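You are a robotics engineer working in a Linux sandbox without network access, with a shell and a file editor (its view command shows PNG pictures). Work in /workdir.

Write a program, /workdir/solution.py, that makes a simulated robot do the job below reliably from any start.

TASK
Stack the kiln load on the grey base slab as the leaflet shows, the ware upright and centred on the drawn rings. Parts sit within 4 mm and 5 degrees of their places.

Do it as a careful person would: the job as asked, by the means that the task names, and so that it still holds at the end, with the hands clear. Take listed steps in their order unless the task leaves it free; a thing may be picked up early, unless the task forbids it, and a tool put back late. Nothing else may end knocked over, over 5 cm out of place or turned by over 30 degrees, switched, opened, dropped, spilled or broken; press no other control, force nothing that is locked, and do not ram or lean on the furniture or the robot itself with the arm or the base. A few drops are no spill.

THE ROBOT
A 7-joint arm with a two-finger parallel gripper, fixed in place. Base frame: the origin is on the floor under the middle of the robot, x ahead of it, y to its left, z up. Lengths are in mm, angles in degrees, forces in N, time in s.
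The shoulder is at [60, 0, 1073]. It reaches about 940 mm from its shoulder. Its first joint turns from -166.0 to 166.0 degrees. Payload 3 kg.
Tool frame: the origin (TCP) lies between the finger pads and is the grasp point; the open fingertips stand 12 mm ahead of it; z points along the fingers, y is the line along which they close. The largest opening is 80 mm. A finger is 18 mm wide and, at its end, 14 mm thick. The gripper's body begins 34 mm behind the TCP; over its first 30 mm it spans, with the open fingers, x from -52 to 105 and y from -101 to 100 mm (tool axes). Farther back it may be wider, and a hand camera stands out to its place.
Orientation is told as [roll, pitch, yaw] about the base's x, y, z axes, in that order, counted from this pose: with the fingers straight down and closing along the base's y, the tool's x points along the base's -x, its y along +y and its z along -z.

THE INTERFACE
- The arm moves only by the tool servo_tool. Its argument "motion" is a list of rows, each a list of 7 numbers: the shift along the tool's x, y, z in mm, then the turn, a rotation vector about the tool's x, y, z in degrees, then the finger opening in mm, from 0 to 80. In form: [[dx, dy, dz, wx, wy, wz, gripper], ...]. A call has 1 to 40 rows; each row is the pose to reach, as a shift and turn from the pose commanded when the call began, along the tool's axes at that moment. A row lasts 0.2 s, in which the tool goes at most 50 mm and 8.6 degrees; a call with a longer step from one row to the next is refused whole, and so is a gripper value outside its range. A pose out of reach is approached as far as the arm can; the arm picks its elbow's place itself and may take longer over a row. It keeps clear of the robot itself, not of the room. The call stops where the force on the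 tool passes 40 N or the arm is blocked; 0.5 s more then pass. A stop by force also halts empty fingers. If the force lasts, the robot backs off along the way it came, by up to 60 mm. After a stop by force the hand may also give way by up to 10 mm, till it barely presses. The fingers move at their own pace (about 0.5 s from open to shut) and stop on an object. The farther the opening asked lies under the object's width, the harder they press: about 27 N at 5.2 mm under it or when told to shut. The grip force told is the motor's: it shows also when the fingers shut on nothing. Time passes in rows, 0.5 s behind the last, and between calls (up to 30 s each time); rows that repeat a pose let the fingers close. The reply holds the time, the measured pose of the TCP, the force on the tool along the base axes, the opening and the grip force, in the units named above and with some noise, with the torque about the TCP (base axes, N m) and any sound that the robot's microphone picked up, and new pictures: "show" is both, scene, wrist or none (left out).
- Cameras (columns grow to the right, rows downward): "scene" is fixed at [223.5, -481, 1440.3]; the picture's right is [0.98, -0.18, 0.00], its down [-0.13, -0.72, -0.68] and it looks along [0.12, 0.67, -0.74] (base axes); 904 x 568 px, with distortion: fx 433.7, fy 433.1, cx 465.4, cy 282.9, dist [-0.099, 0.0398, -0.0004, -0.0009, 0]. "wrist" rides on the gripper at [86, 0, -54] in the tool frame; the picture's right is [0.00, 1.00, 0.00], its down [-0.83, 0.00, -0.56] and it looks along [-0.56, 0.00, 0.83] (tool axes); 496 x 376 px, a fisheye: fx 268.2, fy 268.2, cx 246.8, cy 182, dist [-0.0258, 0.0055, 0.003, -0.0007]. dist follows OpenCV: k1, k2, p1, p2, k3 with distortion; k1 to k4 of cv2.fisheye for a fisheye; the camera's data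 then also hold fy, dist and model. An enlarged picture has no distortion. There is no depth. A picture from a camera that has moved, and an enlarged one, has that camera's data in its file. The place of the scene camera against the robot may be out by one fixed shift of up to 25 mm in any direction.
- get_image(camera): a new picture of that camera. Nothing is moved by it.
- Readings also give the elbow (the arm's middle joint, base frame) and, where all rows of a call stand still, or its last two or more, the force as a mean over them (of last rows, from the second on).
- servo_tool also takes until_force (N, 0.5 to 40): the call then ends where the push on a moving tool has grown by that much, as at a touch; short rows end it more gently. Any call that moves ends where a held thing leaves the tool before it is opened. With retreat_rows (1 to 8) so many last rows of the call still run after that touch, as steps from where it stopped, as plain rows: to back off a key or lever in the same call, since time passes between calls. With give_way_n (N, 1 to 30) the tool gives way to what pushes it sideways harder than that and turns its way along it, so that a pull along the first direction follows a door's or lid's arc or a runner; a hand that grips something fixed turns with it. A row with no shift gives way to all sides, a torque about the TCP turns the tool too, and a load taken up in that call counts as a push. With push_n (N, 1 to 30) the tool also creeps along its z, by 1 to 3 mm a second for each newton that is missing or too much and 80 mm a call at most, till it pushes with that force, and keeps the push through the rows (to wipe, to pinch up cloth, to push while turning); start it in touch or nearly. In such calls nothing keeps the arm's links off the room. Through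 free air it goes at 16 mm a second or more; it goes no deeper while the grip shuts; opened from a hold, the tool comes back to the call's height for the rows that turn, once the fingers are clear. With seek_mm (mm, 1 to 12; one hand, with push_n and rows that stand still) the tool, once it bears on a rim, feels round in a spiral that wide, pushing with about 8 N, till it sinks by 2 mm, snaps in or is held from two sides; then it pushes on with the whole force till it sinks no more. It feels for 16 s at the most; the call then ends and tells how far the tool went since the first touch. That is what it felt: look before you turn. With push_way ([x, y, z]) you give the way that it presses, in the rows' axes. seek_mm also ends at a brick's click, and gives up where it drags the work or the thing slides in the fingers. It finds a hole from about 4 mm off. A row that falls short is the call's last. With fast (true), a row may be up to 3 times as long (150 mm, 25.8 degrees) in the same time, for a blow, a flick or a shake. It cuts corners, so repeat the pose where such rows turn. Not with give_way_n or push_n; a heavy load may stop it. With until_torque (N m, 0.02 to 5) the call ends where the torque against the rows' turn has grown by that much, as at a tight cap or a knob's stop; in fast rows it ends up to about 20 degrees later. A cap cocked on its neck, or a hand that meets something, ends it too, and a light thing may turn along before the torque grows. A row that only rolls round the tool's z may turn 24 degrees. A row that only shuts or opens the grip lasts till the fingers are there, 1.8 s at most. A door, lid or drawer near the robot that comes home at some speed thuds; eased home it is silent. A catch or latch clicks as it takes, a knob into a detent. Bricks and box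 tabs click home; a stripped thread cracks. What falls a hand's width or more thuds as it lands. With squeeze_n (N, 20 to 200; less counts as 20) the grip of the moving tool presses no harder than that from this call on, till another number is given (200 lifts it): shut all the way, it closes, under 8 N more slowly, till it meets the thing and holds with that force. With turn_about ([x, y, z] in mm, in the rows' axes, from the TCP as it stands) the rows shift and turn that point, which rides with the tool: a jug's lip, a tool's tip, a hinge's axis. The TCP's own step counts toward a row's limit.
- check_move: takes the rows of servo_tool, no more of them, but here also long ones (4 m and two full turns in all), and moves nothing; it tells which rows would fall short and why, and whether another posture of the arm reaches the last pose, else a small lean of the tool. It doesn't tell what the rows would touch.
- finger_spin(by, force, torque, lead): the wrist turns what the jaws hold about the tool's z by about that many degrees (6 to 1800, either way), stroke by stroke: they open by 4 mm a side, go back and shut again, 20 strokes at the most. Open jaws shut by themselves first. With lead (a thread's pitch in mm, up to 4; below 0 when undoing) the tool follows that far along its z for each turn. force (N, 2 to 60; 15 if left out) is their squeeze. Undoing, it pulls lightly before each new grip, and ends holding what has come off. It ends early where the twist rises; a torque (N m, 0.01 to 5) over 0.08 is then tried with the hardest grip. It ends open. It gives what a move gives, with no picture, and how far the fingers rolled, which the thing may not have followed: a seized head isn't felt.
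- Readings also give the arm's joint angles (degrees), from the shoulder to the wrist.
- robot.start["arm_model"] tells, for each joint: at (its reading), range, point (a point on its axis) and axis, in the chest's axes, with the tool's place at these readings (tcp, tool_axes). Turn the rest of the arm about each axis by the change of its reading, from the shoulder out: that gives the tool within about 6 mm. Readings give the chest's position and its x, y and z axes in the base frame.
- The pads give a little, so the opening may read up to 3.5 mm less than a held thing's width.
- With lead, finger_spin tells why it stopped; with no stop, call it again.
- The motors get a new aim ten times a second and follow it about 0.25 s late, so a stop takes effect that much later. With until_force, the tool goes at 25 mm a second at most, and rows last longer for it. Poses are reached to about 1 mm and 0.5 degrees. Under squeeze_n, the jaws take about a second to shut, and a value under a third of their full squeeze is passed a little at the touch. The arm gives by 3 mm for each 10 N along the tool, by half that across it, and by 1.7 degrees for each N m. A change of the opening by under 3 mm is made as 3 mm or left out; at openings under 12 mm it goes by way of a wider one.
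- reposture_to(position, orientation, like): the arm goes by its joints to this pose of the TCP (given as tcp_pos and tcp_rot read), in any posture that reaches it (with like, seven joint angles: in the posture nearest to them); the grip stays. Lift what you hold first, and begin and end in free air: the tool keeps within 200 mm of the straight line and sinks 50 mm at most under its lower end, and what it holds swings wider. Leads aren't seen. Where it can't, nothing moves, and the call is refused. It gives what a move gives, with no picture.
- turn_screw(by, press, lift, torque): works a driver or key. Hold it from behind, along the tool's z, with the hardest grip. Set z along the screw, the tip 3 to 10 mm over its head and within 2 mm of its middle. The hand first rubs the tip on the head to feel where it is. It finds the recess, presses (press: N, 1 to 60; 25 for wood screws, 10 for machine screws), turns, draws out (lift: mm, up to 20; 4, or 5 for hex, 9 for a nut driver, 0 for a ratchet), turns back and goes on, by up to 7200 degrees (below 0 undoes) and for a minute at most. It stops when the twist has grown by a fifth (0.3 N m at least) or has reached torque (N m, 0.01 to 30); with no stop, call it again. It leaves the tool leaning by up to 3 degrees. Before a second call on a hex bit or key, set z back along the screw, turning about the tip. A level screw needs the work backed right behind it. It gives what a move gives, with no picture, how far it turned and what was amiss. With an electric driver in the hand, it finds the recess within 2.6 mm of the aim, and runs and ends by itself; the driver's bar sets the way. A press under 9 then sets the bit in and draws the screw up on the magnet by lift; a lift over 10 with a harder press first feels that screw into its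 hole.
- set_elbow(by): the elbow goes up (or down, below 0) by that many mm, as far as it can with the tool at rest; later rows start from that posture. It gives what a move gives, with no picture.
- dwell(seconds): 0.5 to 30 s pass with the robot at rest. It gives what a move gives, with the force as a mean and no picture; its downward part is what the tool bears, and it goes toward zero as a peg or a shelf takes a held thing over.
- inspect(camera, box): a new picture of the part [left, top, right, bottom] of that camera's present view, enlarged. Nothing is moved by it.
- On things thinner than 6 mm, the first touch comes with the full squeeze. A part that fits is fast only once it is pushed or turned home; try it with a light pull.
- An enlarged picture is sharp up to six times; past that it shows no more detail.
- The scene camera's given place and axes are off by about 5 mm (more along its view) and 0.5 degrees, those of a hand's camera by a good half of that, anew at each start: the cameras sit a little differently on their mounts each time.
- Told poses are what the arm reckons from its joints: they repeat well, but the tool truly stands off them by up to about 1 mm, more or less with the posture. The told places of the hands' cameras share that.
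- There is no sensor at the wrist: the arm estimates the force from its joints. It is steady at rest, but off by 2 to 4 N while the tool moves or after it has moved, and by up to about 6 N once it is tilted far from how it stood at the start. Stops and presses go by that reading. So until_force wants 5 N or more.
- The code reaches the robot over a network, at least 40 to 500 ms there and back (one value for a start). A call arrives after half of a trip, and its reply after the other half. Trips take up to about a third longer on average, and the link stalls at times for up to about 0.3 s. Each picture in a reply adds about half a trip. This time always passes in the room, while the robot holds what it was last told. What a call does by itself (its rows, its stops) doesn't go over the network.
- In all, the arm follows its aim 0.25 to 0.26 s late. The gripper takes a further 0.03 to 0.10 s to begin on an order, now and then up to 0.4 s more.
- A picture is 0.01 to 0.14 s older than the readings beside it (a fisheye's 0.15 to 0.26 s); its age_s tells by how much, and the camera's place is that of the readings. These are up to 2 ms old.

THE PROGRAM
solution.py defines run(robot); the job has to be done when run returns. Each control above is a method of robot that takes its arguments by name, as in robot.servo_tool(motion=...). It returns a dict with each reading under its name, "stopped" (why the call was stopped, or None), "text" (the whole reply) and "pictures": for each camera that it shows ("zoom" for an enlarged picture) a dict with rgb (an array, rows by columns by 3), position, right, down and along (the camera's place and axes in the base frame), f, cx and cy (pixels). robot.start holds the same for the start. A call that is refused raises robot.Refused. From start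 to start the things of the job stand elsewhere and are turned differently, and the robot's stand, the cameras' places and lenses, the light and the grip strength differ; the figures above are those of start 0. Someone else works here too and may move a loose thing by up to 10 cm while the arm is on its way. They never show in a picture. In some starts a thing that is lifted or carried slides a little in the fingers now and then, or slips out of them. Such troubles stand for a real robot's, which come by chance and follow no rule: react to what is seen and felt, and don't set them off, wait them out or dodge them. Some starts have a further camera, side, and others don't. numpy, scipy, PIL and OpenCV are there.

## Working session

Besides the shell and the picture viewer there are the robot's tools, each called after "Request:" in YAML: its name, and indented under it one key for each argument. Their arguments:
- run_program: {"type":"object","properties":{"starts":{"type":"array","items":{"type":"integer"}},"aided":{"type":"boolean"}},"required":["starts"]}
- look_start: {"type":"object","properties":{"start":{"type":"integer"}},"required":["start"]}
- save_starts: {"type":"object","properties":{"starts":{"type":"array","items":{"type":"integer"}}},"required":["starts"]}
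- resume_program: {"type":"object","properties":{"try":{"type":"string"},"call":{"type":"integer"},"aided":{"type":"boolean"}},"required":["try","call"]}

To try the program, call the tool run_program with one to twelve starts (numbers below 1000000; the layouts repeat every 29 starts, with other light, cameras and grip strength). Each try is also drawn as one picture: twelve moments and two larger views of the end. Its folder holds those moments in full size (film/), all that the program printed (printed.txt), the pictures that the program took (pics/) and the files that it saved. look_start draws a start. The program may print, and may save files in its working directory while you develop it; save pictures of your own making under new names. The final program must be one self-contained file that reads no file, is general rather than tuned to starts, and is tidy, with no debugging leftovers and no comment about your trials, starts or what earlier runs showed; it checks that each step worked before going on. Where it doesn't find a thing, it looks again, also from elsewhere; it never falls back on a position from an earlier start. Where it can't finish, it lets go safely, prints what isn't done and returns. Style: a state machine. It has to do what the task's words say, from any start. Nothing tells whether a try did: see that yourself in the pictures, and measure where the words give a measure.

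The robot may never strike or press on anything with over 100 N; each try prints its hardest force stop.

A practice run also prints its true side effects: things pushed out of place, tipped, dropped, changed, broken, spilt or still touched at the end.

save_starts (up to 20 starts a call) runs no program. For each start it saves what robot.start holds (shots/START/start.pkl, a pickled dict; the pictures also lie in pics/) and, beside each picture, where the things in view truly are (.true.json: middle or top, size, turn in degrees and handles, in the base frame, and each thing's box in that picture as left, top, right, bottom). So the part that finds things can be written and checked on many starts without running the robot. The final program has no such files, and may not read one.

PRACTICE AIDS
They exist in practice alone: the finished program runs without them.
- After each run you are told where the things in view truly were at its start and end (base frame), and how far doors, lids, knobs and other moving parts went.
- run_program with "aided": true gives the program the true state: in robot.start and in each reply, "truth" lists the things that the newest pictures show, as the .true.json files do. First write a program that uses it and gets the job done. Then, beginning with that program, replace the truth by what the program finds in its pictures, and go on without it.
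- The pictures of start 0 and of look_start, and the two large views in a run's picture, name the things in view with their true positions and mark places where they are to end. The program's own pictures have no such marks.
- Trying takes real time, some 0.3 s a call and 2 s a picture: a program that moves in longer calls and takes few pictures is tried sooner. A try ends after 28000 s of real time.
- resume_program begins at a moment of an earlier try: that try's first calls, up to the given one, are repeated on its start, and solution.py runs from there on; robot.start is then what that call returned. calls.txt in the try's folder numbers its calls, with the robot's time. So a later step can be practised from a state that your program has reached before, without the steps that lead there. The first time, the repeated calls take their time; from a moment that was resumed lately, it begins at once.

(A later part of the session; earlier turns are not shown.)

```bash
cd /workdir; python3 dev/sum.py runs/022_start65 runs/022_start74 runs/022_start6 | cut -c1-200
```

```text
== runs/022_start65 ['END 1198s cpu 101']
26    found False ["cone c=1.58[ 205.2 -203.   -23.4] t2.9 h100']"]
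27    found True  ["   found True ['cone c=1.58[ 205.2 -203.   -23.4] t2.9 h100']"]
34    missing [] cornered [('right saucer', '[167.7  84.4 -21.9] t0.0 h45')]
125 GRIP right short prop    t157.1 [-212.9 -158.3   22. ] t0.3 h95 gap 24.6 gf 21.6 F [-0.6, 0.8, 1.4] row 1: passed its limit at 61 N (the readi []
270    plan saucer [167.7  84.4 -21.9] t0.0 h45 -> [ 260. -105.  -22.] t0.0 h140 cost 8.0 w48 lean 0
298    placed back tall prop [ 0.4 -0.2  0.1] 316.5/0.0
361    cannot reach would fall short: row 6, 7, 8 (row 6: joint 7 at its end (1 is at the shoulder); short by 19.0 mm and 78.0 degrees; another posture of the arm reaches the last pose)
372 GRIP right tall prop    t434.8 [ 408.7 -109.2   46.7] t0.3 h-165 gap 24.6 gf 21.7 F [-1.8, 0.9, 0.4] row 2: passed its limit at 61 N (the readi []
564 SET_DOWN upper shelf    t647.6 [ -0.1  -3.1 165.4] t29.6 h-90 gap 33.8 gf 21.3 F [-1.4, 0.7, -2.7] row 4: changed by as much as was asked; th []
565 SET_DOWN upper shelf    !! Trouble('the shelf stops 20 mm above its seat')
575 SET_DOWN upper shelf    t655.9 [  0.7  -1.5 165.2] t30.2 h-90 gap 33.8 gf 21.0 F [-1.9, 1.6, -2.6] row 4: changed by as much as was asked; th []
576 SET_DOWN upper shelf    !! Trouble('the shelf stops 19 mm above its seat')
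587 SET_DOWN upper shelf    t665.2 [ -0.8  -1.4 165.1] t30.4 h-90 gap 33.8 gf 21.0 F [-1.8, 1.1, -2.7] row 4: changed by as much as was asked; th []
588 SET_DOWN upper shelf    !! Trouble('the shelf stops 19 mm above its seat')
598 SET_DOWN upper shelf    t673.6 [  0.2  -2.8 165.1] t30.4 h-90 gap 33.8 gf 21.2 F [-1.2, 0.4, -2.5] row 4: changed by as much as was asked; th []
599 SET_DOWN upper shelf    !! Trouble('the shelf stops 19 mm above its seat')
605 PUT_DOWN upper shelf    t688.0 [ 199.9 -124.9   -7.2] t29.8 h-90 gap 33.8 gf 20.5 F [-1.3, 0.8, -3.2] row 38: changed by as much as was asked; t []
665 SET_DOWN back tall prop    t749.7 [ -0.4  56.5 135.3] t0.7 h170 gap 24.6 gf 21.6 F [-2.3, -0.3, 0.2] row 8: changed by as much as was asked; th []
666 SET_DOWN back tall prop    !! Trouble('the tall prop stops 6 mm above its seat')
677 SET_DOWN back tall prop    t760.0 [  0.2  56.8 136. ] t0.4 h170 gap 24.6 gf 21.6 F [-2.4, -1.5, 2.7] row 7: changed by as much as was asked; th []
678 SET_DOWN back tall prop    !! Trouble('the tall prop stops 6 mm above its seat')
690 SET_DOWN back tall prop    t772.0 [ -0.6  56.5 135.7] t0.7 h170 gap 24.6 gf 21.0 F [0.0, 1.4, 1.6] row 7: changed by as much as was asked; th []
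691 SET_DOWN back tall prop    !! Trouble('the tall prop stops 6 mm above its seat')
702 SET_DOWN back tall prop    t782.5 [ -0.5  55.9 134.6] t0.6 h170 gap 24.6 gf 21.0 F [-1.3, -0.3, 0.7] row 7: changed by as much as was asked; th []
703 SET_DOWN back tall prop    !! Trouble('the tall prop stops 5 mm above its seat')
722    placed back tall prop [-1.  -1.1  0.1] 237.8/0.0
745 SET_DOWN back tall prop    t826.7 [  0.2  55.5 134.2] t0.5 h-150 gap 24.6 gf 20.8 F [-2.3, -0.1, 3.2] row 7: changed by as much as was asked; th []
746 SET_DOWN back tall prop    !! Trouble('the tall prop stops 6 mm above its seat')
756 SET_DOWN back tall prop    t835.7 [  1.   56.7 136.2] t0.7 h-150 gap 24.6 gf 20.7 F [-2.4, 2.0, 1.3] row 6: changed by as much as was asked; th []
757 SET_DOWN back tall prop    !! Trouble('the tall prop stops 8 mm above its seat')
767 SET_DOWN back tall prop    t844.7 [ -0.6  56.6 136.9] t0.1 h-150 gap 24.6 gf 21.1 F [-0.2, 0.8, 2.6] row 5: changed by as much as was asked; th []
768 SET_DOWN back tall prop    !! Trouble('the tall prop stops 8 mm above its seat')
778 SET_DOWN back tall prop    t854.0 [ -0.1  55.6 134.9] t0.4 h-150 gap 24.6 gf 20.7 F [-0.7, 1.4, 1.0] row 7: changed by as much as was asked; th []
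779 SET_DOWN back tall prop    !! Trouble('the tall prop stops 6 mm above its seat')
797    placed back tall prop [0.7 0.2 0.1] 236.8/0.0
828    placed back tall prop [ 0.3 -2.6  0.1] 2.4/0.0
864    placed back tall prop [ 1.8 -3.1  0.1] 3.4/0.0
943    placed upper shelf [ 0.4 -1.1  0.2] 2.8/0.3
952    plan bowl [-274.6 -210.5  -21.2] t9.4 h45 -> [  1.  -48.9 147. ] t0.0 h20 cost 0.3 w55 lean 0
981    placed yellow bowl [-0.4 -0.1  0.2] 2.3/0.0
placed 23 max 316.5 mean 35.5 cannot 1 low ['388:c=1.26(0.8/1)', '484:c=1.11(1.8/1)', '512:c=1.13(0.9/7)', '728:c=1.25(1.7/1)', '796:c=1.25(2.2/1)', '803:c=1.24(2.1/0)']
== runs/022_start74 ['END 412s cpu 150']
26    found False ["shortb=1.43[-431.4 -117.9  -25.3] t27.1 h-136']"]
28    missing [] cornered [('front cone pack', '[199.8 -91.7 -22. ] t0.0 h153')]
74    placed back short prop [-1.2  0.1  0. ] 243.2/91.4
136    plan short prop [-425.7 -121.4  -17.2] t90.0 h93 -> [-280.   -90.    -9.5] t90.0 h0 cost 17.6 w25 lean 100
142    plan short prop [-421.8 -118.7  -17.4] t90.0 h94 -> [-280.   -90.    -9.5] t90.0 h0 cost 17.4 w25 lean 100
152 GRIP right short prop    LOST [('short prop', 'buff', '[-422.7 -118.5  -17.6] t90.0 h94')]
153 GRIP right short prop    !! Trouble('a short prop is not where it was')
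placed 3 max 243.2 mean 81.5 cannot 0 low ['151:shortb=-0.03(0.2/0)']
== runs/022_start6 ['END 2115s cpu 1056']
26    found False ['cone c=1.51[137.9 -14.2 -20.9] t1.1 h104', 'saucet=1.48[-193.8   66.   -22. ] t0.7 h90', "shortb=1.42[-443.2 -159.5  -28.2] t17.5 h-90']"]
27    found True  ['cone c=1.57[137.9 -14.1 -21.1] t0.5 h104', "saucet=1.48[-193.8   66.   -22. ] t0.7 h90']"]
34    found True  ["   found True ['saucet=1.31[-192.9   64.6    2.6] t82.2 h-15']"]
40    found False ["   found False ['saucet=1.61[-193.5   65.5  -21. ] t0.3 h90']"]
41    found True  ["   found True ['saucet=1.61[-193.5   65.5  -21. ] t0.3 h90']"]
42    missing [] cornered [('front cone pack', '[137.6 -13.7 -22. ] t0.0 h104'), ('right saucer', '[-193.6   65.6  -22. ] t0.0 h90')]
61    plan cone pack [137.6 -13.7 -22. ] t0.0 h104 -> [  60. -165.  -22.] t0.0 h0 cost 7.2 w41.5 lean 0
87    placed back short prop [-0.5 -1.3  0. ] 231.2/1.3
119    cannot reach would fall short: row 5, 6, 7 (row 5: joint 7 at its end (1 is at the shoulder); short by 14.0 mm and 104.0 degrees; another posture of the arm reaches the last pose)
149    plan short prop [-433.4 -162.9  -21.5] t90.0 h-94 -> [ -25.  -145.    -9.5] t90.0 h-90 cost 26.8 w25 lean 100
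176    placed right short prop [ 0.2 -0.   0.5] 134.6/90.0
178    plan short prop [ -25.5 -145.    -9.7] t90.0 h-90 -> [ 75. -56.   0.] t0.0 h-90 cost 14.9 w12 lean 45
190 GRIP right short prop    !! Trouble('the short prop is not in the fingers')
202    missing [] cornered [('right saucer', '[-193.6   65.6  -22. ] t0.0 h90'), ('right short prop', '[ -25.3 -145.3   -9.5] t90.0 h-51')]
221    plan short prop [ -25.3 -145.3   -9.5] t90.0 h-51 -> [ 75. -56.   0.] t0.0 h-110 cost 14.2 w12 lean 45
233 GRIP right short prop    !! Trouble('the short prop is not in the fingers')
245    missing [] cornered [('right saucer', '[-193.6   65.6  -22. ] t0.0 h90'), ('right short prop', '[ -24.5 -145.6   -9.5] t90.0 h81')]
264    plan short prop [ -24.5 -145.6   -9.5] t90.0 h81 -> [ 75. -56.   0.] t0.0 h-110 cost 14.5 w12 lean 45
276 GRIP right short prop    !! Trouble('the short prop is not in the fingers')
286    found False ["   found False ['shortb=1.29[119.   31.2  -2. ] t45.3 h-180']"]
288    missing [] cornered [('right saucer', '[-193.6   65.6  -22. ] t0.0 h90'), ('right short prop', '[ -24.6 -145.7   -9.5] t90.0 h75')]
307    plan short prop [ -24.6 -145.7   -9.5] t90.0 h75 -> [ 75. -56.   0.] t0.0 h-110 cost 14.7 w12 lean 45
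320 GRIP right short prop    !! Trouble('the short prop is not in the fingers')
332    missing [] cornered [('right saucer', '[-193.6   65.6  -22. ] t0.0 h90'), ('right short prop', '[ -24.6 -145.1   -9.5] t90.0 h73')]
351    plan short prop [ -24.6 -145.1   -9.5] t90.0 h73 -> [ 75. -56.   0.] t0.0 h-110 cost 15.0 w12 lean 45
356 APPROACH right short prop    LOST [('short prop', 'buff', '[ -24.6 -145.1   -9.5] t90.0 h73')]
357 APPROACH right short prop    !! Trouble('a short prop is not where it was')
367    missing [] cornered [('right saucer', '[-193.6   65.6  -22. ] t0.0 h90'), ('right short prop', '[ -86.6 -126.2   -9.5] t90.0 h-96')]
386    plan short prop [ -86.6 -126.2   -9.5] t90.0 h-96 -> [ -35.3 -120.3   -9.5] t90.0 h-39 cost 21.9 w25 lean 68
415    placed right short prop [-0.   0.4 -0.2] 127.7/90.0
417    plan short prop [ -34.8 -120.5   -9.5] t90.0 h-39 -> [ 75. -56.  -0.] t0.0 h30 cost 14.5 w25 lean 53
475    placed blue pot [2.2 4.2 0. ] 4.7/0.0
512    placed blue pot [ 4.8 -0.1  0.1] 4.8/7.9
522    plan pot [-62.2  48.4  -3.6] t10.3 h71 -> [-63.  42.   0.] t0.0 h70 cost 0.6 w48 lean 8
618    plan shelf [-314.5   29.7    6.1] t0.0 h0 -> [-0.  0. 61.] t0.0 h-0 cost 11.2 w54 lean 22
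647    plan saucer [-193.6   65.6  -22. ] t0.0 h90 -> [-320. -165.  -22.] t0.0 h140 cost 12.3 w48 lean 30
674    placed back tall prop [ 1. -0.  0.] 397.9/0.0
796    plan saucer [ -23.9 -212.3  -22.4] t29.4 h-90 -> [63. 42. 61.] t0.0 h-150 cost 2.7 w48 lean 15
placed 23 max 397.9 mean 39.7 cannot 2 low ['355:shortb=0.10(1.1/1)', '427:shortb=1.31(0.5/0)', '550:c=0.82(0.3/2)', '644:c=1.12(0.4/0)', '805:c=1.13(0.5/0)', '852:saucet=1.38(0.5/0)']
```

```bash
cd /workdir; python3 dev/sum.py runs/022_start{22,58,75,86,73,61,69} | cut -c1-170 | grep -v "cannot reach" | grep -v Trouble
```

```text
== runs/022_start22 ['END 741s cpu 112']
26    found False ["shortb=1.37[-202.2 -236.6  -29.3] t36.7 h-90']"]
107    plan short prop [-203.  -228.4  -21.4] t90.0 h1 -> [ 380. -125.  -22.] t0.0 h180 cost 12.3 w25 lean 90
137    placed right short prop [-0.2 -0.7  0. ] 313.5/0.0
217 GRIP green pot    LOST [('pot', 'green', '[-196.6 -150.7  -21.9] t0.0 h45')]
478 GRIP right saucer    t435.5 [  65.2 -144.4   19.3] t7.8 h115 gap 33.3 gf 0.1 F [-0.2, 1.1, -0.1] row 4: the held thing left the tool; the commanded pose is now t []
538    plan cone pack [ 331.6 -215.1  -24.1] t28.5 h101 -> [ -0. -47.  61.] t0.0 h-0 cost 4.5 w41.5 lean 8
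664    plan bowl [  24.8 -216.9  -26. ] t30.4 h-90 -> [  0.5 -46.1 147. ] t0.0 h-100 cost 1.7 w55 lean 22
placed 18 max 313.5 mean 18.2 cannot 3 low ['143:c=1.26(2.1/1)', '149:c=1.36(2.4/5)', '154:c=1.18(1.3/6)', '216:potg=0.11(1.3/0)', '602:c=1.12(2.5/1)']
== runs/022_start58 ['END 792s cpu 122']
27    found False ['shortb=1.62[-118.8 -179.9  -21.3] t2.0 h90', 'cone c=1.57[181.  -73.  -23.9] t2.6 h-173', "shortb=1.50[-441.7  -80.1  -30.9] t21.1 h-135']"]
28    found True  ['shortb=1.62[-118.8 -179.9  -21.3] t2.0 h90', "cone c=1.55[180. -74. -23.] t1.3 h-166']"]
34    found False ["cone c=1.30[202.  -65.7 -22.2] t2.5 h96']"]
35    found True  ["   found True ['cone c=1.30[202.  -65.7 -22.2] t2.5 h96']"]
126    plan short prop [-427.8  -83.9  -18.4] t90.0 h44 -> [-355.3  -80.3   -9.5] t90.0 h-16 cost 14.8 w25 lean 90
156    placed right short prop [-0.  -0.3  0.4] 431.5/90.0
158    plan short prop [-355.7  -80.4   -9.5] t90.0 h-16 -> [ 75. -56.   0.] t0.0 h-140 cost 8.4 w25 lean 45
175 right short prop    inhand later 1.66 shift [ 1.5 -0.   2. ] swing [-0.  -0.3  0. ] spin 0.0
292 GRIP lower shelf    t312.5 [-315.6   28.2   31.1] t0.4 h-90 gap 0.0 gf 19.8 F [0.2, -0.4, -1.7] row 4: the held thing left the tool; the commanded pose is now t []
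514    plan cone pack [180.6 -73.1 -21.9] t0.0 h-167 -> [  0. -47.  61.] t0.0 h0 cost 6.3 w41.5 lean 15
545    plan beaker [  28.4 -192.2  -25.9] t4.1 h90 -> [-63.1  42.2  65. ] t0.0 h90 cost 0.2 w45 lean 0
650    plan bowl [ -64.9 -219.5  -26.3] t28.6 h-90 -> [  0. -47. 147.] t0.0 h-120 cost 1.6 w55 lean 22
placed 18 max 431.5 mean 24.7 cannot 2 low ['270:c=1.31(2.6/2)']
== runs/022_start75 ['END 643s cpu 49']
504    plan shelf [-315.1   29.2    6.2] t0.0 h0 -> [  0.   0. 147.] t0.0 h-0 cost 9.6 w54 lean 22
placed 17 max 1.5 mean 0.8 cannot 0 low []
== runs/022_start86 ['END 598s cpu 51']
28    found False ["cone c=1.37[ 367.3 -201.   -26.7] t13.4 h-17']"]
29    found True  ["   found True ['cone c=1.37[ 367.3 -201.   -26.7] t13.4 h-17']"]
514    plan shelf [-315.    29.4    4.9] t0.0 h-0 -> [ -0.  -0. 147.] t0.0 h-0 cost 10.4 w54 lean 22
placed 17 max 1.5 mean 0.9 cannot 0 low []
== runs/022_start73 ['END 686s cpu 61']
26    found False ["cone c=1.34[179.1   4.9 -22. ] t6.0 h-56']"]
27    found True  ["   found True ['cone c=1.34[179.1   4.9 -22. ] t6.0 h-56']"]
34    missing [] cornered [('front cone pack', '[179.1   4.8 -21.9] t0.0 h-68')]
53    plan cone pack [179.1   4.8 -21.9] t0.0 h-68 -> [  40. -145.  -22.] t0.0 h90 cost 8.0 w41.5 lean 0
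66 CARRY back short prop    t81.6 [154.5 -21.9  64.3] t0.2 h11 gap 13.5 gf 0.1 F [1.0, -1.7, 0.0] row 5: the held thing left the tool; the commanded pose is now t []
216    plan pot [  70.8 -212.2  -25.1] t44.7 h-90 -> [63. 42. -0.] t0.0 h120 cost 6.3 w48 lean 22
469    plan cone pack [166.9  -8.2 -21.9] t0.0 h-49 -> [ -0. -47.  61.] t0.0 h-0 cost 7.9 w41.5 lean 0
556    placed blue beaker [1.6 1.9 0.1] 2.5/0.0
589 upper shelf    inhand later 1.85 shift [-2.1  0.   3.9] swing [ 0.  -1.7  0. ] spin 0.1
631 yellow bowl    inhand later 1.70 shift [ 0.1  0.  -2.1] swing [ 0.  -1.2  0. ] spin 0.0
placed 17 max 2.5 mean 0.9 cannot 6 low ['57:beakeg=1.08(0.7/0)', '185:beakeg=1.24(1.1/0)', '276:c=1.01(1.2/1)']
== runs/022_start61 ['END 691s cpu 52']
27    missing [] cornered [('front cone pack', '[181.8 -82.2 -22. ] t0.0 h165')]
46    plan cone pack [181.8 -82.2 -22. ] t0.0 h165 -> [ 380. -105.  -22.] t0.0 h-90 cost 6.3 w41.5 lean 8
62 CARRY back short prop    t73.3 [257.1 -91.8 113.3] t5.5 h145 gap 0.0 gf 17.3 F [1.5, 1.4, -0.5] row 7: the held thing left the tool; the commanded pose is now t ['hear
74    missing [] cornered [('front cone pack', '[232.6 -88.3 -22. ] t0.0 h-165')]
95    plan cone pack [232.6 -88.3 -22. ] t0.0 h-165 -> [ 380. -105.  -22.] t0.0 h90 cost 6.6 w41.5 lean 0
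122    placed back short prop [0.1 0.5 0. ] 412.8/89.3
387 left tall prop    inhand later 1.74 shift [0.4 0.  2.3] swing [-0.   0.7 -0. ] spin -0.0
placed 18 max 412.8 mean 23.6 cannot 3 low []
== runs/022_start69 ['END 692s cpu 62']
29    found False ["tall b=1.54[136.9  43.6 -20.9] t0.9 h45']"]
185 APPROACH green pot    LOST [('pot', 'green', '[-139.6 -102.6  -22. ] t0.0 h45')]
354 GRIP left tall prop    t300.7 [ 349.7 -207.4   71.1] t0.3 h65 gap 11.1 gf 39.7 F [0.3, -1.3, 0.2] row 4: the held thing left the tool; the commanded pose is now t []
432 GRIP right tall prop    t355.6 [137.3  43.6  71.8] t0.5 h145 gap 11.1 gf 40.1 F [0.1, -2.7, 1.5] row 4: the held thing left the tool; the commanded pose is now t []
579 front cone pack    inhand later 1.59 shift [ 0.6 -0.   6.1] swing [-0.   0.5 -0. ] spin 0.0
placed 17 max 1.5 mean 0.8 cannot 3 low ['184:potg=0.12(0.4/0)', '422:c=1.04(1.3/3)', '468:c=1.04(2.4/4)']
```

```bash
cd /workdir && ls && ls runs | tail -30 && wc -l src/*.py && cat dev/build.sh
```

```text
dev
pics
runs
shots
solution.py
src
start0
018_start5
019_start0
019_start1
019_start5
020_start12
020_start14
020_start16
020_start19
020_start21
020_start22
020_start26
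020_start4
021_start10
021_start19
021_start2
021_start20
021_start22
021_start25
021_start26
021_start6
022_start22
022_start58
022_start6
022_start61
022_start65
022_start69
022_start73
022_start74
022_start75
022_start86
  105 src/a_geometry.py
  265 src/b_parts.py
   37 src/b_steps.py
  253 src/c_vision.py
  165 src/d_finding.py
  184 src/e_arm.py
  100 src/f_room.py
  302 src/g_planning.py
  352 src/h_job.py
 1763 total
#!/bin/sh
cd /workdir; if [ "$1" = final ]; then cat src/*.py > solution.py; else cat src/*.py dev/trace.py $1 > solution.py; fi; python3 -c "exec(open('solution.py').read())" && wc -l solution.py
```

```bash
cd /workdir && cat src/a_geometry.py src/b_parts.py src/b_steps.py
```

```text
import contextlib
import functools
import heapq
import itertools
from collections import Counter
from dataclasses import dataclass

import cv2
import numpy as np
from scipy import ndimage
from scipy.optimize import least_squares
from scipy.spatial import ConvexHull
from scipy.spatial.transform import Rotation

# ---------------------------------------------------------------- geometry
# Poses are 4x4 matrices, lengths are mm, angles are degrees.

UP = np.array([0.0, 0.0, 1.0])
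inv = np.linalg.inv
norm = np.linalg.norm


def shift(x=0.0, y=0.0, z=0.0):
    pose = np.eye(4)
    pose[:3, 3] = x, y, z
    return pose


def turn(x=0.0, y=0.0, z=0.0):
    """The pose of a rotation vector."""
    pose = np.eye(4)
    pose[:3, :3] = Rotation.from_rotvec([x, y, z], degrees=True).as_matrix()
    return pose


def turn_vector(pose):
    return Rotation.from_matrix(pose[..., :3, :3]).as_rotvec(degrees=True)


def apply(pose, points):
    return np.asarray(points) @ np.swapaxes(pose[..., :3, :3], -1, -2) + pose[..., None, :3, 3]


def spot(pose, point):
    return pose[..., :3, :3] @ np.asarray(point, float) + pose[..., :3, 3]


def unit(vectors):
    return vectors / np.maximum(norm(vectors, axis=-1, keepdims=True), 1e-9)


def angle(a, b):
    return np.degrees(np.arccos(np.clip(np.sum(unit(a) * unit(b), -1), -1, 1)))


def wrap(degrees):
    return (degrees + 180) % 360 - 180


def heading(pose):
    return np.degrees(np.arctan2(pose[1, 0], pose[0, 0]))


def tilt(pose):
    return angle(pose[..., :3, 2], UP)


def swing(a, b):
    """The shortest rotation vector that takes direction a to direction b."""
    return unit(np.cross(a, b)) * angle(a, b)


def nudged(pose, step, about):
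    """The pose, turned by step[3:] about a point and shifted by step[:3]."""
    return shift(*(about + step[:3])) @ turn(*step[3:]) @ shift(*-about) @ pose


def difference(a, b, shape=None):
    """The distance and the angle between two poses; a round part's spin about its axis does not count."""
    if shape and not shape.has_front:
        return norm(a[:3, 3] - b[:3, 3]), angle(a[:3, 2], b[:3, 2])
    return norm(a[:3, 3] - b[:3, 3]), norm(turn_vector(inv(a) @ b))


def grid(*axes):
    return np.stack(np.meshgrid(*axes, indexing="ij"), -1).reshape(-1, len(axes)).astype(float)


def circle(x, y, z, radius, count):
    """Points of a level circle and their tangents."""
    a = np.arange(count) * 2 * np.pi / count
    radial = np.stack([np.cos(a), np.sin(a), 0 * a], 1)
    return radial * radius + [x, y, z], np.cross(UP, radial)


def line(start, end, spacing):
    """Points along a line, short of its ends, and their tangents."""
    start, end = np.array(start, float), np.array(end, float)
    count = max(1, int(round(norm(end - start) / spacing)))
    share = (np.arange(count)[:, None] + 0.5) / count
    return start + share * (end - start), np.tile(unit(end - start), (count, 1))


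def joined(curves):
    return tuple(np.concatenate(part) for part in zip(*curves))


# ---------------------------------------------------------------- solids


class Block:
    """A box between two corners, or the upright cylinder within that box."""

    def __init__(self, low, high, frame=np.eye(4), cylinder=False):
        low, high = np.minimum(low, high), np.maximum(low, high)
        self.pose = frame @ shift(*(low + high) / 2)
        self.half = (high - low) / 2
        self.radius = norm(self.half)
        self.top = self.pose[2, 3] + np.abs(self.pose[2, :3]) @ self.half
        self.cylinder = cylinder

    def at(self, pose):
        return Block(-self.half, self.half, pose @ self.pose, self.cylinder)

    def distance(self, points):
        """Signed distance of points from the surface."""
        local = (points - self.pose[:3, 3]) @ self.pose[:3, :3]
        x, y, z = (np.abs(local[..., k]) for k in range(3))
        if self.cylinder:
            x = np.hypot(x, y)
            y = np.full_like(x, -1e3)
        x, y, z = x - self.half[0], y - self.half[1], z - self.half[2]
        outside = np.sqrt(np.maximum(x, 0) ** 2 + np.maximum(y, 0) ** 2 + np.maximum(z, 0) ** 2)
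        return outside + np.minimum(np.maximum(np.maximum(x, y), z), 0)

    def hides(self, eye, points):
        """Which of the points lie behind the block, seen from the eye."""
        start = spot(inv(self.pose), eye)
        ray = (points - eye) @ self.pose[:3, :3] + 1e-9
        a, b = (-self.half - start) / ray, (self.half - start) / ray
        enter, leave = np.minimum(a, b).max(1), np.maximum(a, b).min(1)
        if self.cylinder:
            speed = (ray[:, :2] ** 2).sum(1)
            nearest = -(ray[:, :2] @ start[:2]) / speed
            inside = nearest ** 2 - (start[:2] @ start[:2] - self.half[0] ** 2) / speed
            span = np.sqrt(np.maximum(inside, 0))
            enter, leave = np.maximum(enter, nearest - span), np.minimum(leave, nearest + span)
        return (enter < leave) & (enter < 0.995) & (leave > 0)

    def edges(self, spacing):
        steps = [np.linspace(-h, h, int(np.ceil(2 * h / spacing)) + 1) for h in self.half]
        points = grid(*steps)
        return apply(self.pose, points[np.isclose(np.abs(points), self.half).sum(1) >= 2])


def cylinder(radius, low, high, x=0.0, y=0.0):
    return Block([x - radius, y - radius, low], [x + radius, y + radius, high], cylinder=True)


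# ---------------------------------------------------------------- the parts


class Turned:
    """A round part. Its origin is the middle of its foot.

    profile: (radius, height) from the middle of the foot round the outside and back to the axis
    creases: the corners of the profile that show as lines
    holds:   (height of the pads' touch, how far that lies ahead of the TCP, width), the best first
    bulk:    (radius, from, to) of the cylinders that enclose it
    lying:   the tilt at which it rests on its side, where that is well defined
    """

    has_front = False
    azimuths = np.arange(0, 360, 10)
    finger_room = 13
    lead_in = 13  # from this height above its seat on, it meets a peg or a rim

    def __init__(self, name, profile, creases, holds, bulk, lying=None, fragile=True):
        self.name, self.creases, self.fragile = name, creases, fragile
        self.resting_tilts = (0, lying, 180) if lying else (0, 180)
        self.holds = [(UP * height, depth, width) for height, depth, width in holds]
        self.profile = np.array(profile, float)
        self.along = unit(np.diff(self.profile, axis=0))
        self.outward = self.along[:, ::-1] * [1, -1]
        self.blocks = [cylinder(*each) for each in bulk]
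        self.radius, self.height = self.profile[:, 0].max(), max(each[2] for each in bulk)
        self.middle = UP * self.height / 2
        self.section = np.zeros((1000, 320), np.uint8)
        cv2.fillPoly(self.section, [np.int32(self.profile * 10)], 1)
        self.section = cv2.erode(self.section, np.ones((7, 7)))
        outside = self.profile[1:self.profile[:, 1].argmax() + 1]
        rows = np.vstack([line(a, b, 6)[0] for a, b in zip(outside, outside[1:])] + [outside[[0, -1]]])
        self.skin = np.vstack([circle(0, 0, z, r, int(r * 0.7) + 4)[0] for r, z in rows])
        self.core = ((self.skin - self.middle) * 0.75 + self.middle)[::3]
        self.plain = self

    def lines(self, eye):
        """Points and tangents of the outline and of the creases that face the eye."""
        radial, tangents = circle(0, 0, 0, 1, 48)
        facing = (self.outward[:, :1] * (radial @ eye - self.profile[:-1, :1])
                  + self.outward[:, 1:] * (eye[2] - self.profile[:-1, 1:])) > 0
        curves = []
        for k, (r, z) in enumerate(self.profile[1:-1], 1):
            shown = facing[k - 1] | facing[k] if k in self.creases else facing[k - 1] ^ facing[k]
            shown[1::2] &= r > 9
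            curves.append((radial[shown] * r + UP * z, tangents[shown]))
        for (out, up), low, high in zip(self.outward, self.profile, self.profile[1:]):
            grazing = (out * low[0] + up * (low[1] - eye[2])) / max(out * norm(eye[:2]), 1e-9)
            if out > 0 and abs(grazing) < 1:
                for side in np.arctan2(eye[1], eye[0]) + np.arccos(grazing) * np.array([-1, 1]):
                    ray = np.array([np.cos(side), np.sin(side), 0])
                    curves.append(line(ray * low[0] + UP * low[1], ray * high[0] + UP * high[1], 2.5))
        return joined(curves)

    def contour(self, eye):
        """The lines that the part itself does not hide: points, tangents, and which are drawn."""
        points, tangents = self.lines(eye)
        rays = points[:, None] + unit(eye - points)[:, None] * np.arange(1.0, 60, 1.5)[:, None]
        r = np.clip(np.hypot(rays[..., 0], rays[..., 1]) * 10, 0, 319).astype(int)
        z = np.clip(rays[..., 2] * 10, 0, 999).astype(int)
        free = ~self.section[z, r].any(1)
        return points[free], tangents[free], np.zeros(free.sum(), bool)


class ConePack(Turned):
    """A round pad with a pink, a white and a blue cone in a row along its x."""

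    has_front = True
    FOOT = np.array([[-4.4, 2.6, 15], [0.5, -5.0, 15], [5.6, 2.6, 15]])
    TIP = np.array([[3.6, 0.3, 50], [4.7, -1.5, 50], [5.8, 0.3, 50]])
    ROW = np.array([[-11.0, 0, 0], [0, 0, 0], [11, 0, 0]])

    def __init__(self):
        profile = [(0, 0), (20.8, 0), (20.6, 12.4), (19, 15), (0, 15)]
        super().__init__("cone pack", profile, [], [(10.5, 8.5, 41.5), (11.5, 9, 41.5)], [(21, 0, 15), (14, 15, 50)])
        self.plain = Turned(self.name, profile, [], [], [(21, 0, 50)])
        self.ribs = joined([line(a + step, b + step, 5) for step in self.ROW for a, b in zip(self.FOOT, self.TIP)])
        self.cones = line(self.FOOT.mean(0), self.TIP.mean(0), 3)[0][1:-2] + self.ROW[:, None]
        self.faces = np.array([ConvexHull(np.vstack([self.FOOT, self.TIP]) + step).equations for step in self.ROW])
        self.core = np.vstack([circle(0, 0, z, 16, 14)[0] for z in (4, 11)])
        self.skin = np.vstack([self.skin, self.ribs[0], self.TIP.mean(0) + self.ROW])

    def lines(self, eye):
        points, tangents = joined([super().lines(eye), self.ribs])
        heights = self.faces[..., :3] @ points.T + self.faces[..., 3:] + 0.2
        slopes = self.faces[..., :3] @ (eye - points).T + 1e-9
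        enter = np.where(slopes < 0, -heights / slopes, 0).max(1)
        leave = np.where(slopes > 0, -heights / slopes, 1).min(1)
        free = (enter > leave).all(0)
        return points[free], tangents[free]


RINGS = {"left": (-63.0, 42.0), "right": (63.0, 42.0), "front": (0.0, -47.0)}
PEGS = {"back": (0.0, 56.0), "left": (-75.0, -56.0), "right": (75.0, -56.0)}
RING_RADIUS = 23.55
SLOT_MIDDLES = np.array([[-29.0, 0, 0], [29.0, 0, 0]])


class Plate:
    """The slab or a shelf. Its origin is the middle of its top, x to the right, y to the back."""

    has_front = True
    fragile = False
    resting_tilts = (0,)
    middle = np.zeros(3)
    # By the bridge between the slots, or between a slot and the end of the shelf.
    holds = [(np.array([x, 0, -5.5]), depth, width)
             for x, width in ((0, 34), (-68, 54), (68, 54)) for depth in (6, 8.5)]
    azimuths = np.array([90, 270])
    finger_room = 9
    lead_in = 24

    def __init__(self, name, length, depth, thickness, slotted):
        self.name, self.thickness = name, thickness
        self.radius = np.hypot(length, depth) / 2
        self.blocks = [Block([-length / 2, -depth / 2, -thickness], [length / 2, depth / 2, 0])]
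        self.skin = self.blocks[0].edges(12)
        self.core = grid([-60, -50, 0, 50, 60], [-12, -6, 6], [0])
        rings = [circle(x, y, 0, RING_RADIUS, 48) for x, y in RINGS.values()]
        cuts = [circle(x, y, 0, 7.3, 16) for x, y in PEGS.values()]
        cuts += [side for x in SLOT_MIDDLES[:, 0] for side in self.rectangle(x, 24, 40, 4)]
        self.marks = joined(rings + cuts if slotted else rings)
        self.sides = self.rectangle(0, length, depth, 2) if slotted else []

    @staticmethod
    def rectangle(x, length, depth, corner):
        a, b = length / 2, depth / 2
        return ([line([x - a + corner, y, 0], [x + a - corner, y, 0], 5) for y in (-b, b)]
                + [line([x + side, corner - b, 0], [x + side, b - corner, 0], 5) for side in (-a, a)])

    def contour(self, eye):
        """The marks on the top unless it is seen too flatly, and the edges: points, tangents, which are drawn."""
        points, tangents = self.marks
        steep = unit(eye - points)[:, 2] > 0.2
        curves = [(points[steep], tangents[steep])]
        for top, along in self.sides:
            if (eye - top.mean(0)) @ unit(top.mean(0)) > 20:
                curves += [(top, along), (top - UP * self.thickness, along)]
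            elif eye[2] > 10:
                curves.append((top, along))
        points, tangents = joined(curves)
        return points, tangents, np.arange(len(points)) < steep[:48 * len(RINGS)].sum()


def prop(name, body):
    return Turned(name, [(0, 0), (12.5, 0), (12.5, body - 1), (11.7, body - 0.2), (6, body - 0.2),
                         (6, body + 17.2), (4.1, body + 19.8), (0, body + 19.8)], [2, 6],
                  [(body - 10, 3, 25), (body - 20, 7, 25), (9, 9, 25), (body + 10, 6, 12)],
                  [(12.5, 0, body), (6, body, body + 20)], lying=90, fragile=False)


SLAB = Plate("base slab", 200, 160, 22, slotted=False)
SHELF = Plate("shelf", 190, 150, 11, slotted=True)
SHORT_PROP = prop("short prop", 50)
TALL_PROP = prop("tall prop", 75)
POT = Turned("pot", [(0, 0), (13.5, 0), (18.4, 4), (22, 9), (23.7, 14), (24, 19), (23.3, 24), (21.5, 29),
                     (18.8, 33.3), (17.5, 34.2), (16.1, 33.5), (20, 20), (12, 5), (0, 5)], [10],
             [(18, 3, 48), (18, 7, 48)], [(23, 0, 34)])
SAUCER = Turned("saucer", [(0, 0), (22.6, 0), (24, 2), (24, 11.8), (22, 12.6), (19.5, 11.8), (19.5, 4),
                           (0, 4)], [3, 5, 6], [(7, 7.5, 48), (8, 8.5, 48), (9.5, 9.5, 48)], [(24, 0, 13)])
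BEAKER = Turned("beaker", [(0, 0), (16.8, 0), (17.3, 4), (18.9, 18), (21.2, 32), (22.1, 46), (22.6, 57.5),
                           (19.6, 57.5), (14, 4), (0, 4)], [6, 7], [(46, 3, 45), (48, 7, 45), (34, 7, 43)],
                [(19.5, 0, 25), (22.5, 25, 58)], lying=84)
BOWL = Turned("bowl", [(0, 0), (17.4, 0), (21.8, 5), (25.3, 10), (26.8, 16), (27.7, 23.6), (25, 23.6),
                       (23, 13), (16, 4), (0, 4)], [5, 6], [(18, 3, 55), (19, 7, 55)], [(27.5, 0, 24)])
CONE_PACK = ConePack()


class Thing:
    """A part in the room."""

    def __init__(self, shape, colour, pose):
        self.shape, self.colour, self.pose = shape, colour, pose
        self.kind = shape, colour
        self.detours = 0

    @property
    def middle(self):
        return spot(self.pose, self.shape.middle)

    @property
    def blocks(self):
        return [block.at(self.pose) for block in self.shape.blocks]


# ---------------------------------------------------------------- the hand

CAMERA_MOUNT = shift(86, 0, -53.5) @ turn(y=-34.2) @ turn(z=90)
HAND_BODY = [Block(low, high) for low, high in (
    ([-21, -102, -50], [21, 102, -34]), ([-26, -103, -70], [26, 103, -50]),
    ([-32, -104, -125], [32, 104, -70]), ([-53, -17, -86], [-20, 17, -44]))]
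HAND_REST = [Block(low, high) for low, high in (
    ([72, -16, -90], [110, 16, -48]), ([25, -9, -105], [80, 9, -70]), ([-60, -60, -290], [60, 60, -125]))]
# In the wrist's frame, with a margin for the elbow's drift.
WRIST = [cylinder(58, -56, 134), Block([-52, -200, -20], [52, 0, 134])]
WRIST_SKIN = np.vstack([WRIST[1].edges(40)] + [circle(0, 0, z, 58, 16)[0] for z in (-56, 134)])


def fingers(opening):
    """The two pads first, then the shanks behind them."""
    steps = ((9, 0, 14, -6, 12), (10, 3, 21, -20, -6), (10.5, 6, 27, -34, -20))
    return [Block([-x, side * (opening / 2 + inner), back], [x, side * (opening / 2 + outer), front])
            for x, inner, outer, back, front in steps for side in (-1, 1)]


@functools.cache
def hand(opening):
    """The blocks of the whole hand, and points on them."""
    blocks = fingers(opening) + HAND_BODY + HAND_REST
    return blocks, np.vstack([block.edges(6 if k < 2 else 25) for k, block in enumerate(blocks)])


# ---------------------------------------------------------------- the leaflet


@dataclass(eq=False)
class Step:
    """One part of the load: its place in the slab's frame, and the steps whose parts carry it."""
    name: str
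    shape: object
    colour: str
    place: np.ndarray
    rests_on: tuple = ()
    tries: int = 0

    @property
    def kind(self):
        return self.shape, self.colour


def leaflet():
    """The steps in the leaflet's order. Within one picture, the low cone pack goes in before the beakers."""
    def step(where, shape, colour, xy, height, rests_on=()):
        return Step(f"{where} {shape.name}", shape, colour, shift(*xy, height), tuple(rests_on))

    short = [step(where, SHORT_PROP, "buff", xy, 0) for where, xy in PEGS.items()]
    pots = [step(colour, POT, colour, RINGS[where], 0)
            for where, colour in (("left", "blue"), ("right", "green"), ("front", "yellow"))]
    lower = step("lower", SHELF, "grey", (0, 0), 61, short)
    tall = [step(where, TALL_PROP, "buff", xy, 61, [under]) for (where, xy), under in zip(PEGS.items(), short)]
    saucers = [step(where, SAUCER, "terracotta", RINGS[where], 61, [lower]) for where in ("left", "right")]
    beakers = [step(colour, BEAKER, colour, under.place[:2, 3], 65, [under])
               for colour, under in zip(("green", "blue"), saucers)]
    cones = step("front", CONE_PACK, "clay", RINGS["front"], 61, [lower])
    upper = step("upper", SHELF, "grey", (0, 0), 147, tall)
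    bowl = step("yellow", BOWL, "yellow", RINGS["front"], 147, [upper])
    return [*short, *pots, lower, *tall, *saucers, cones, *beakers, upper, bowl]
```

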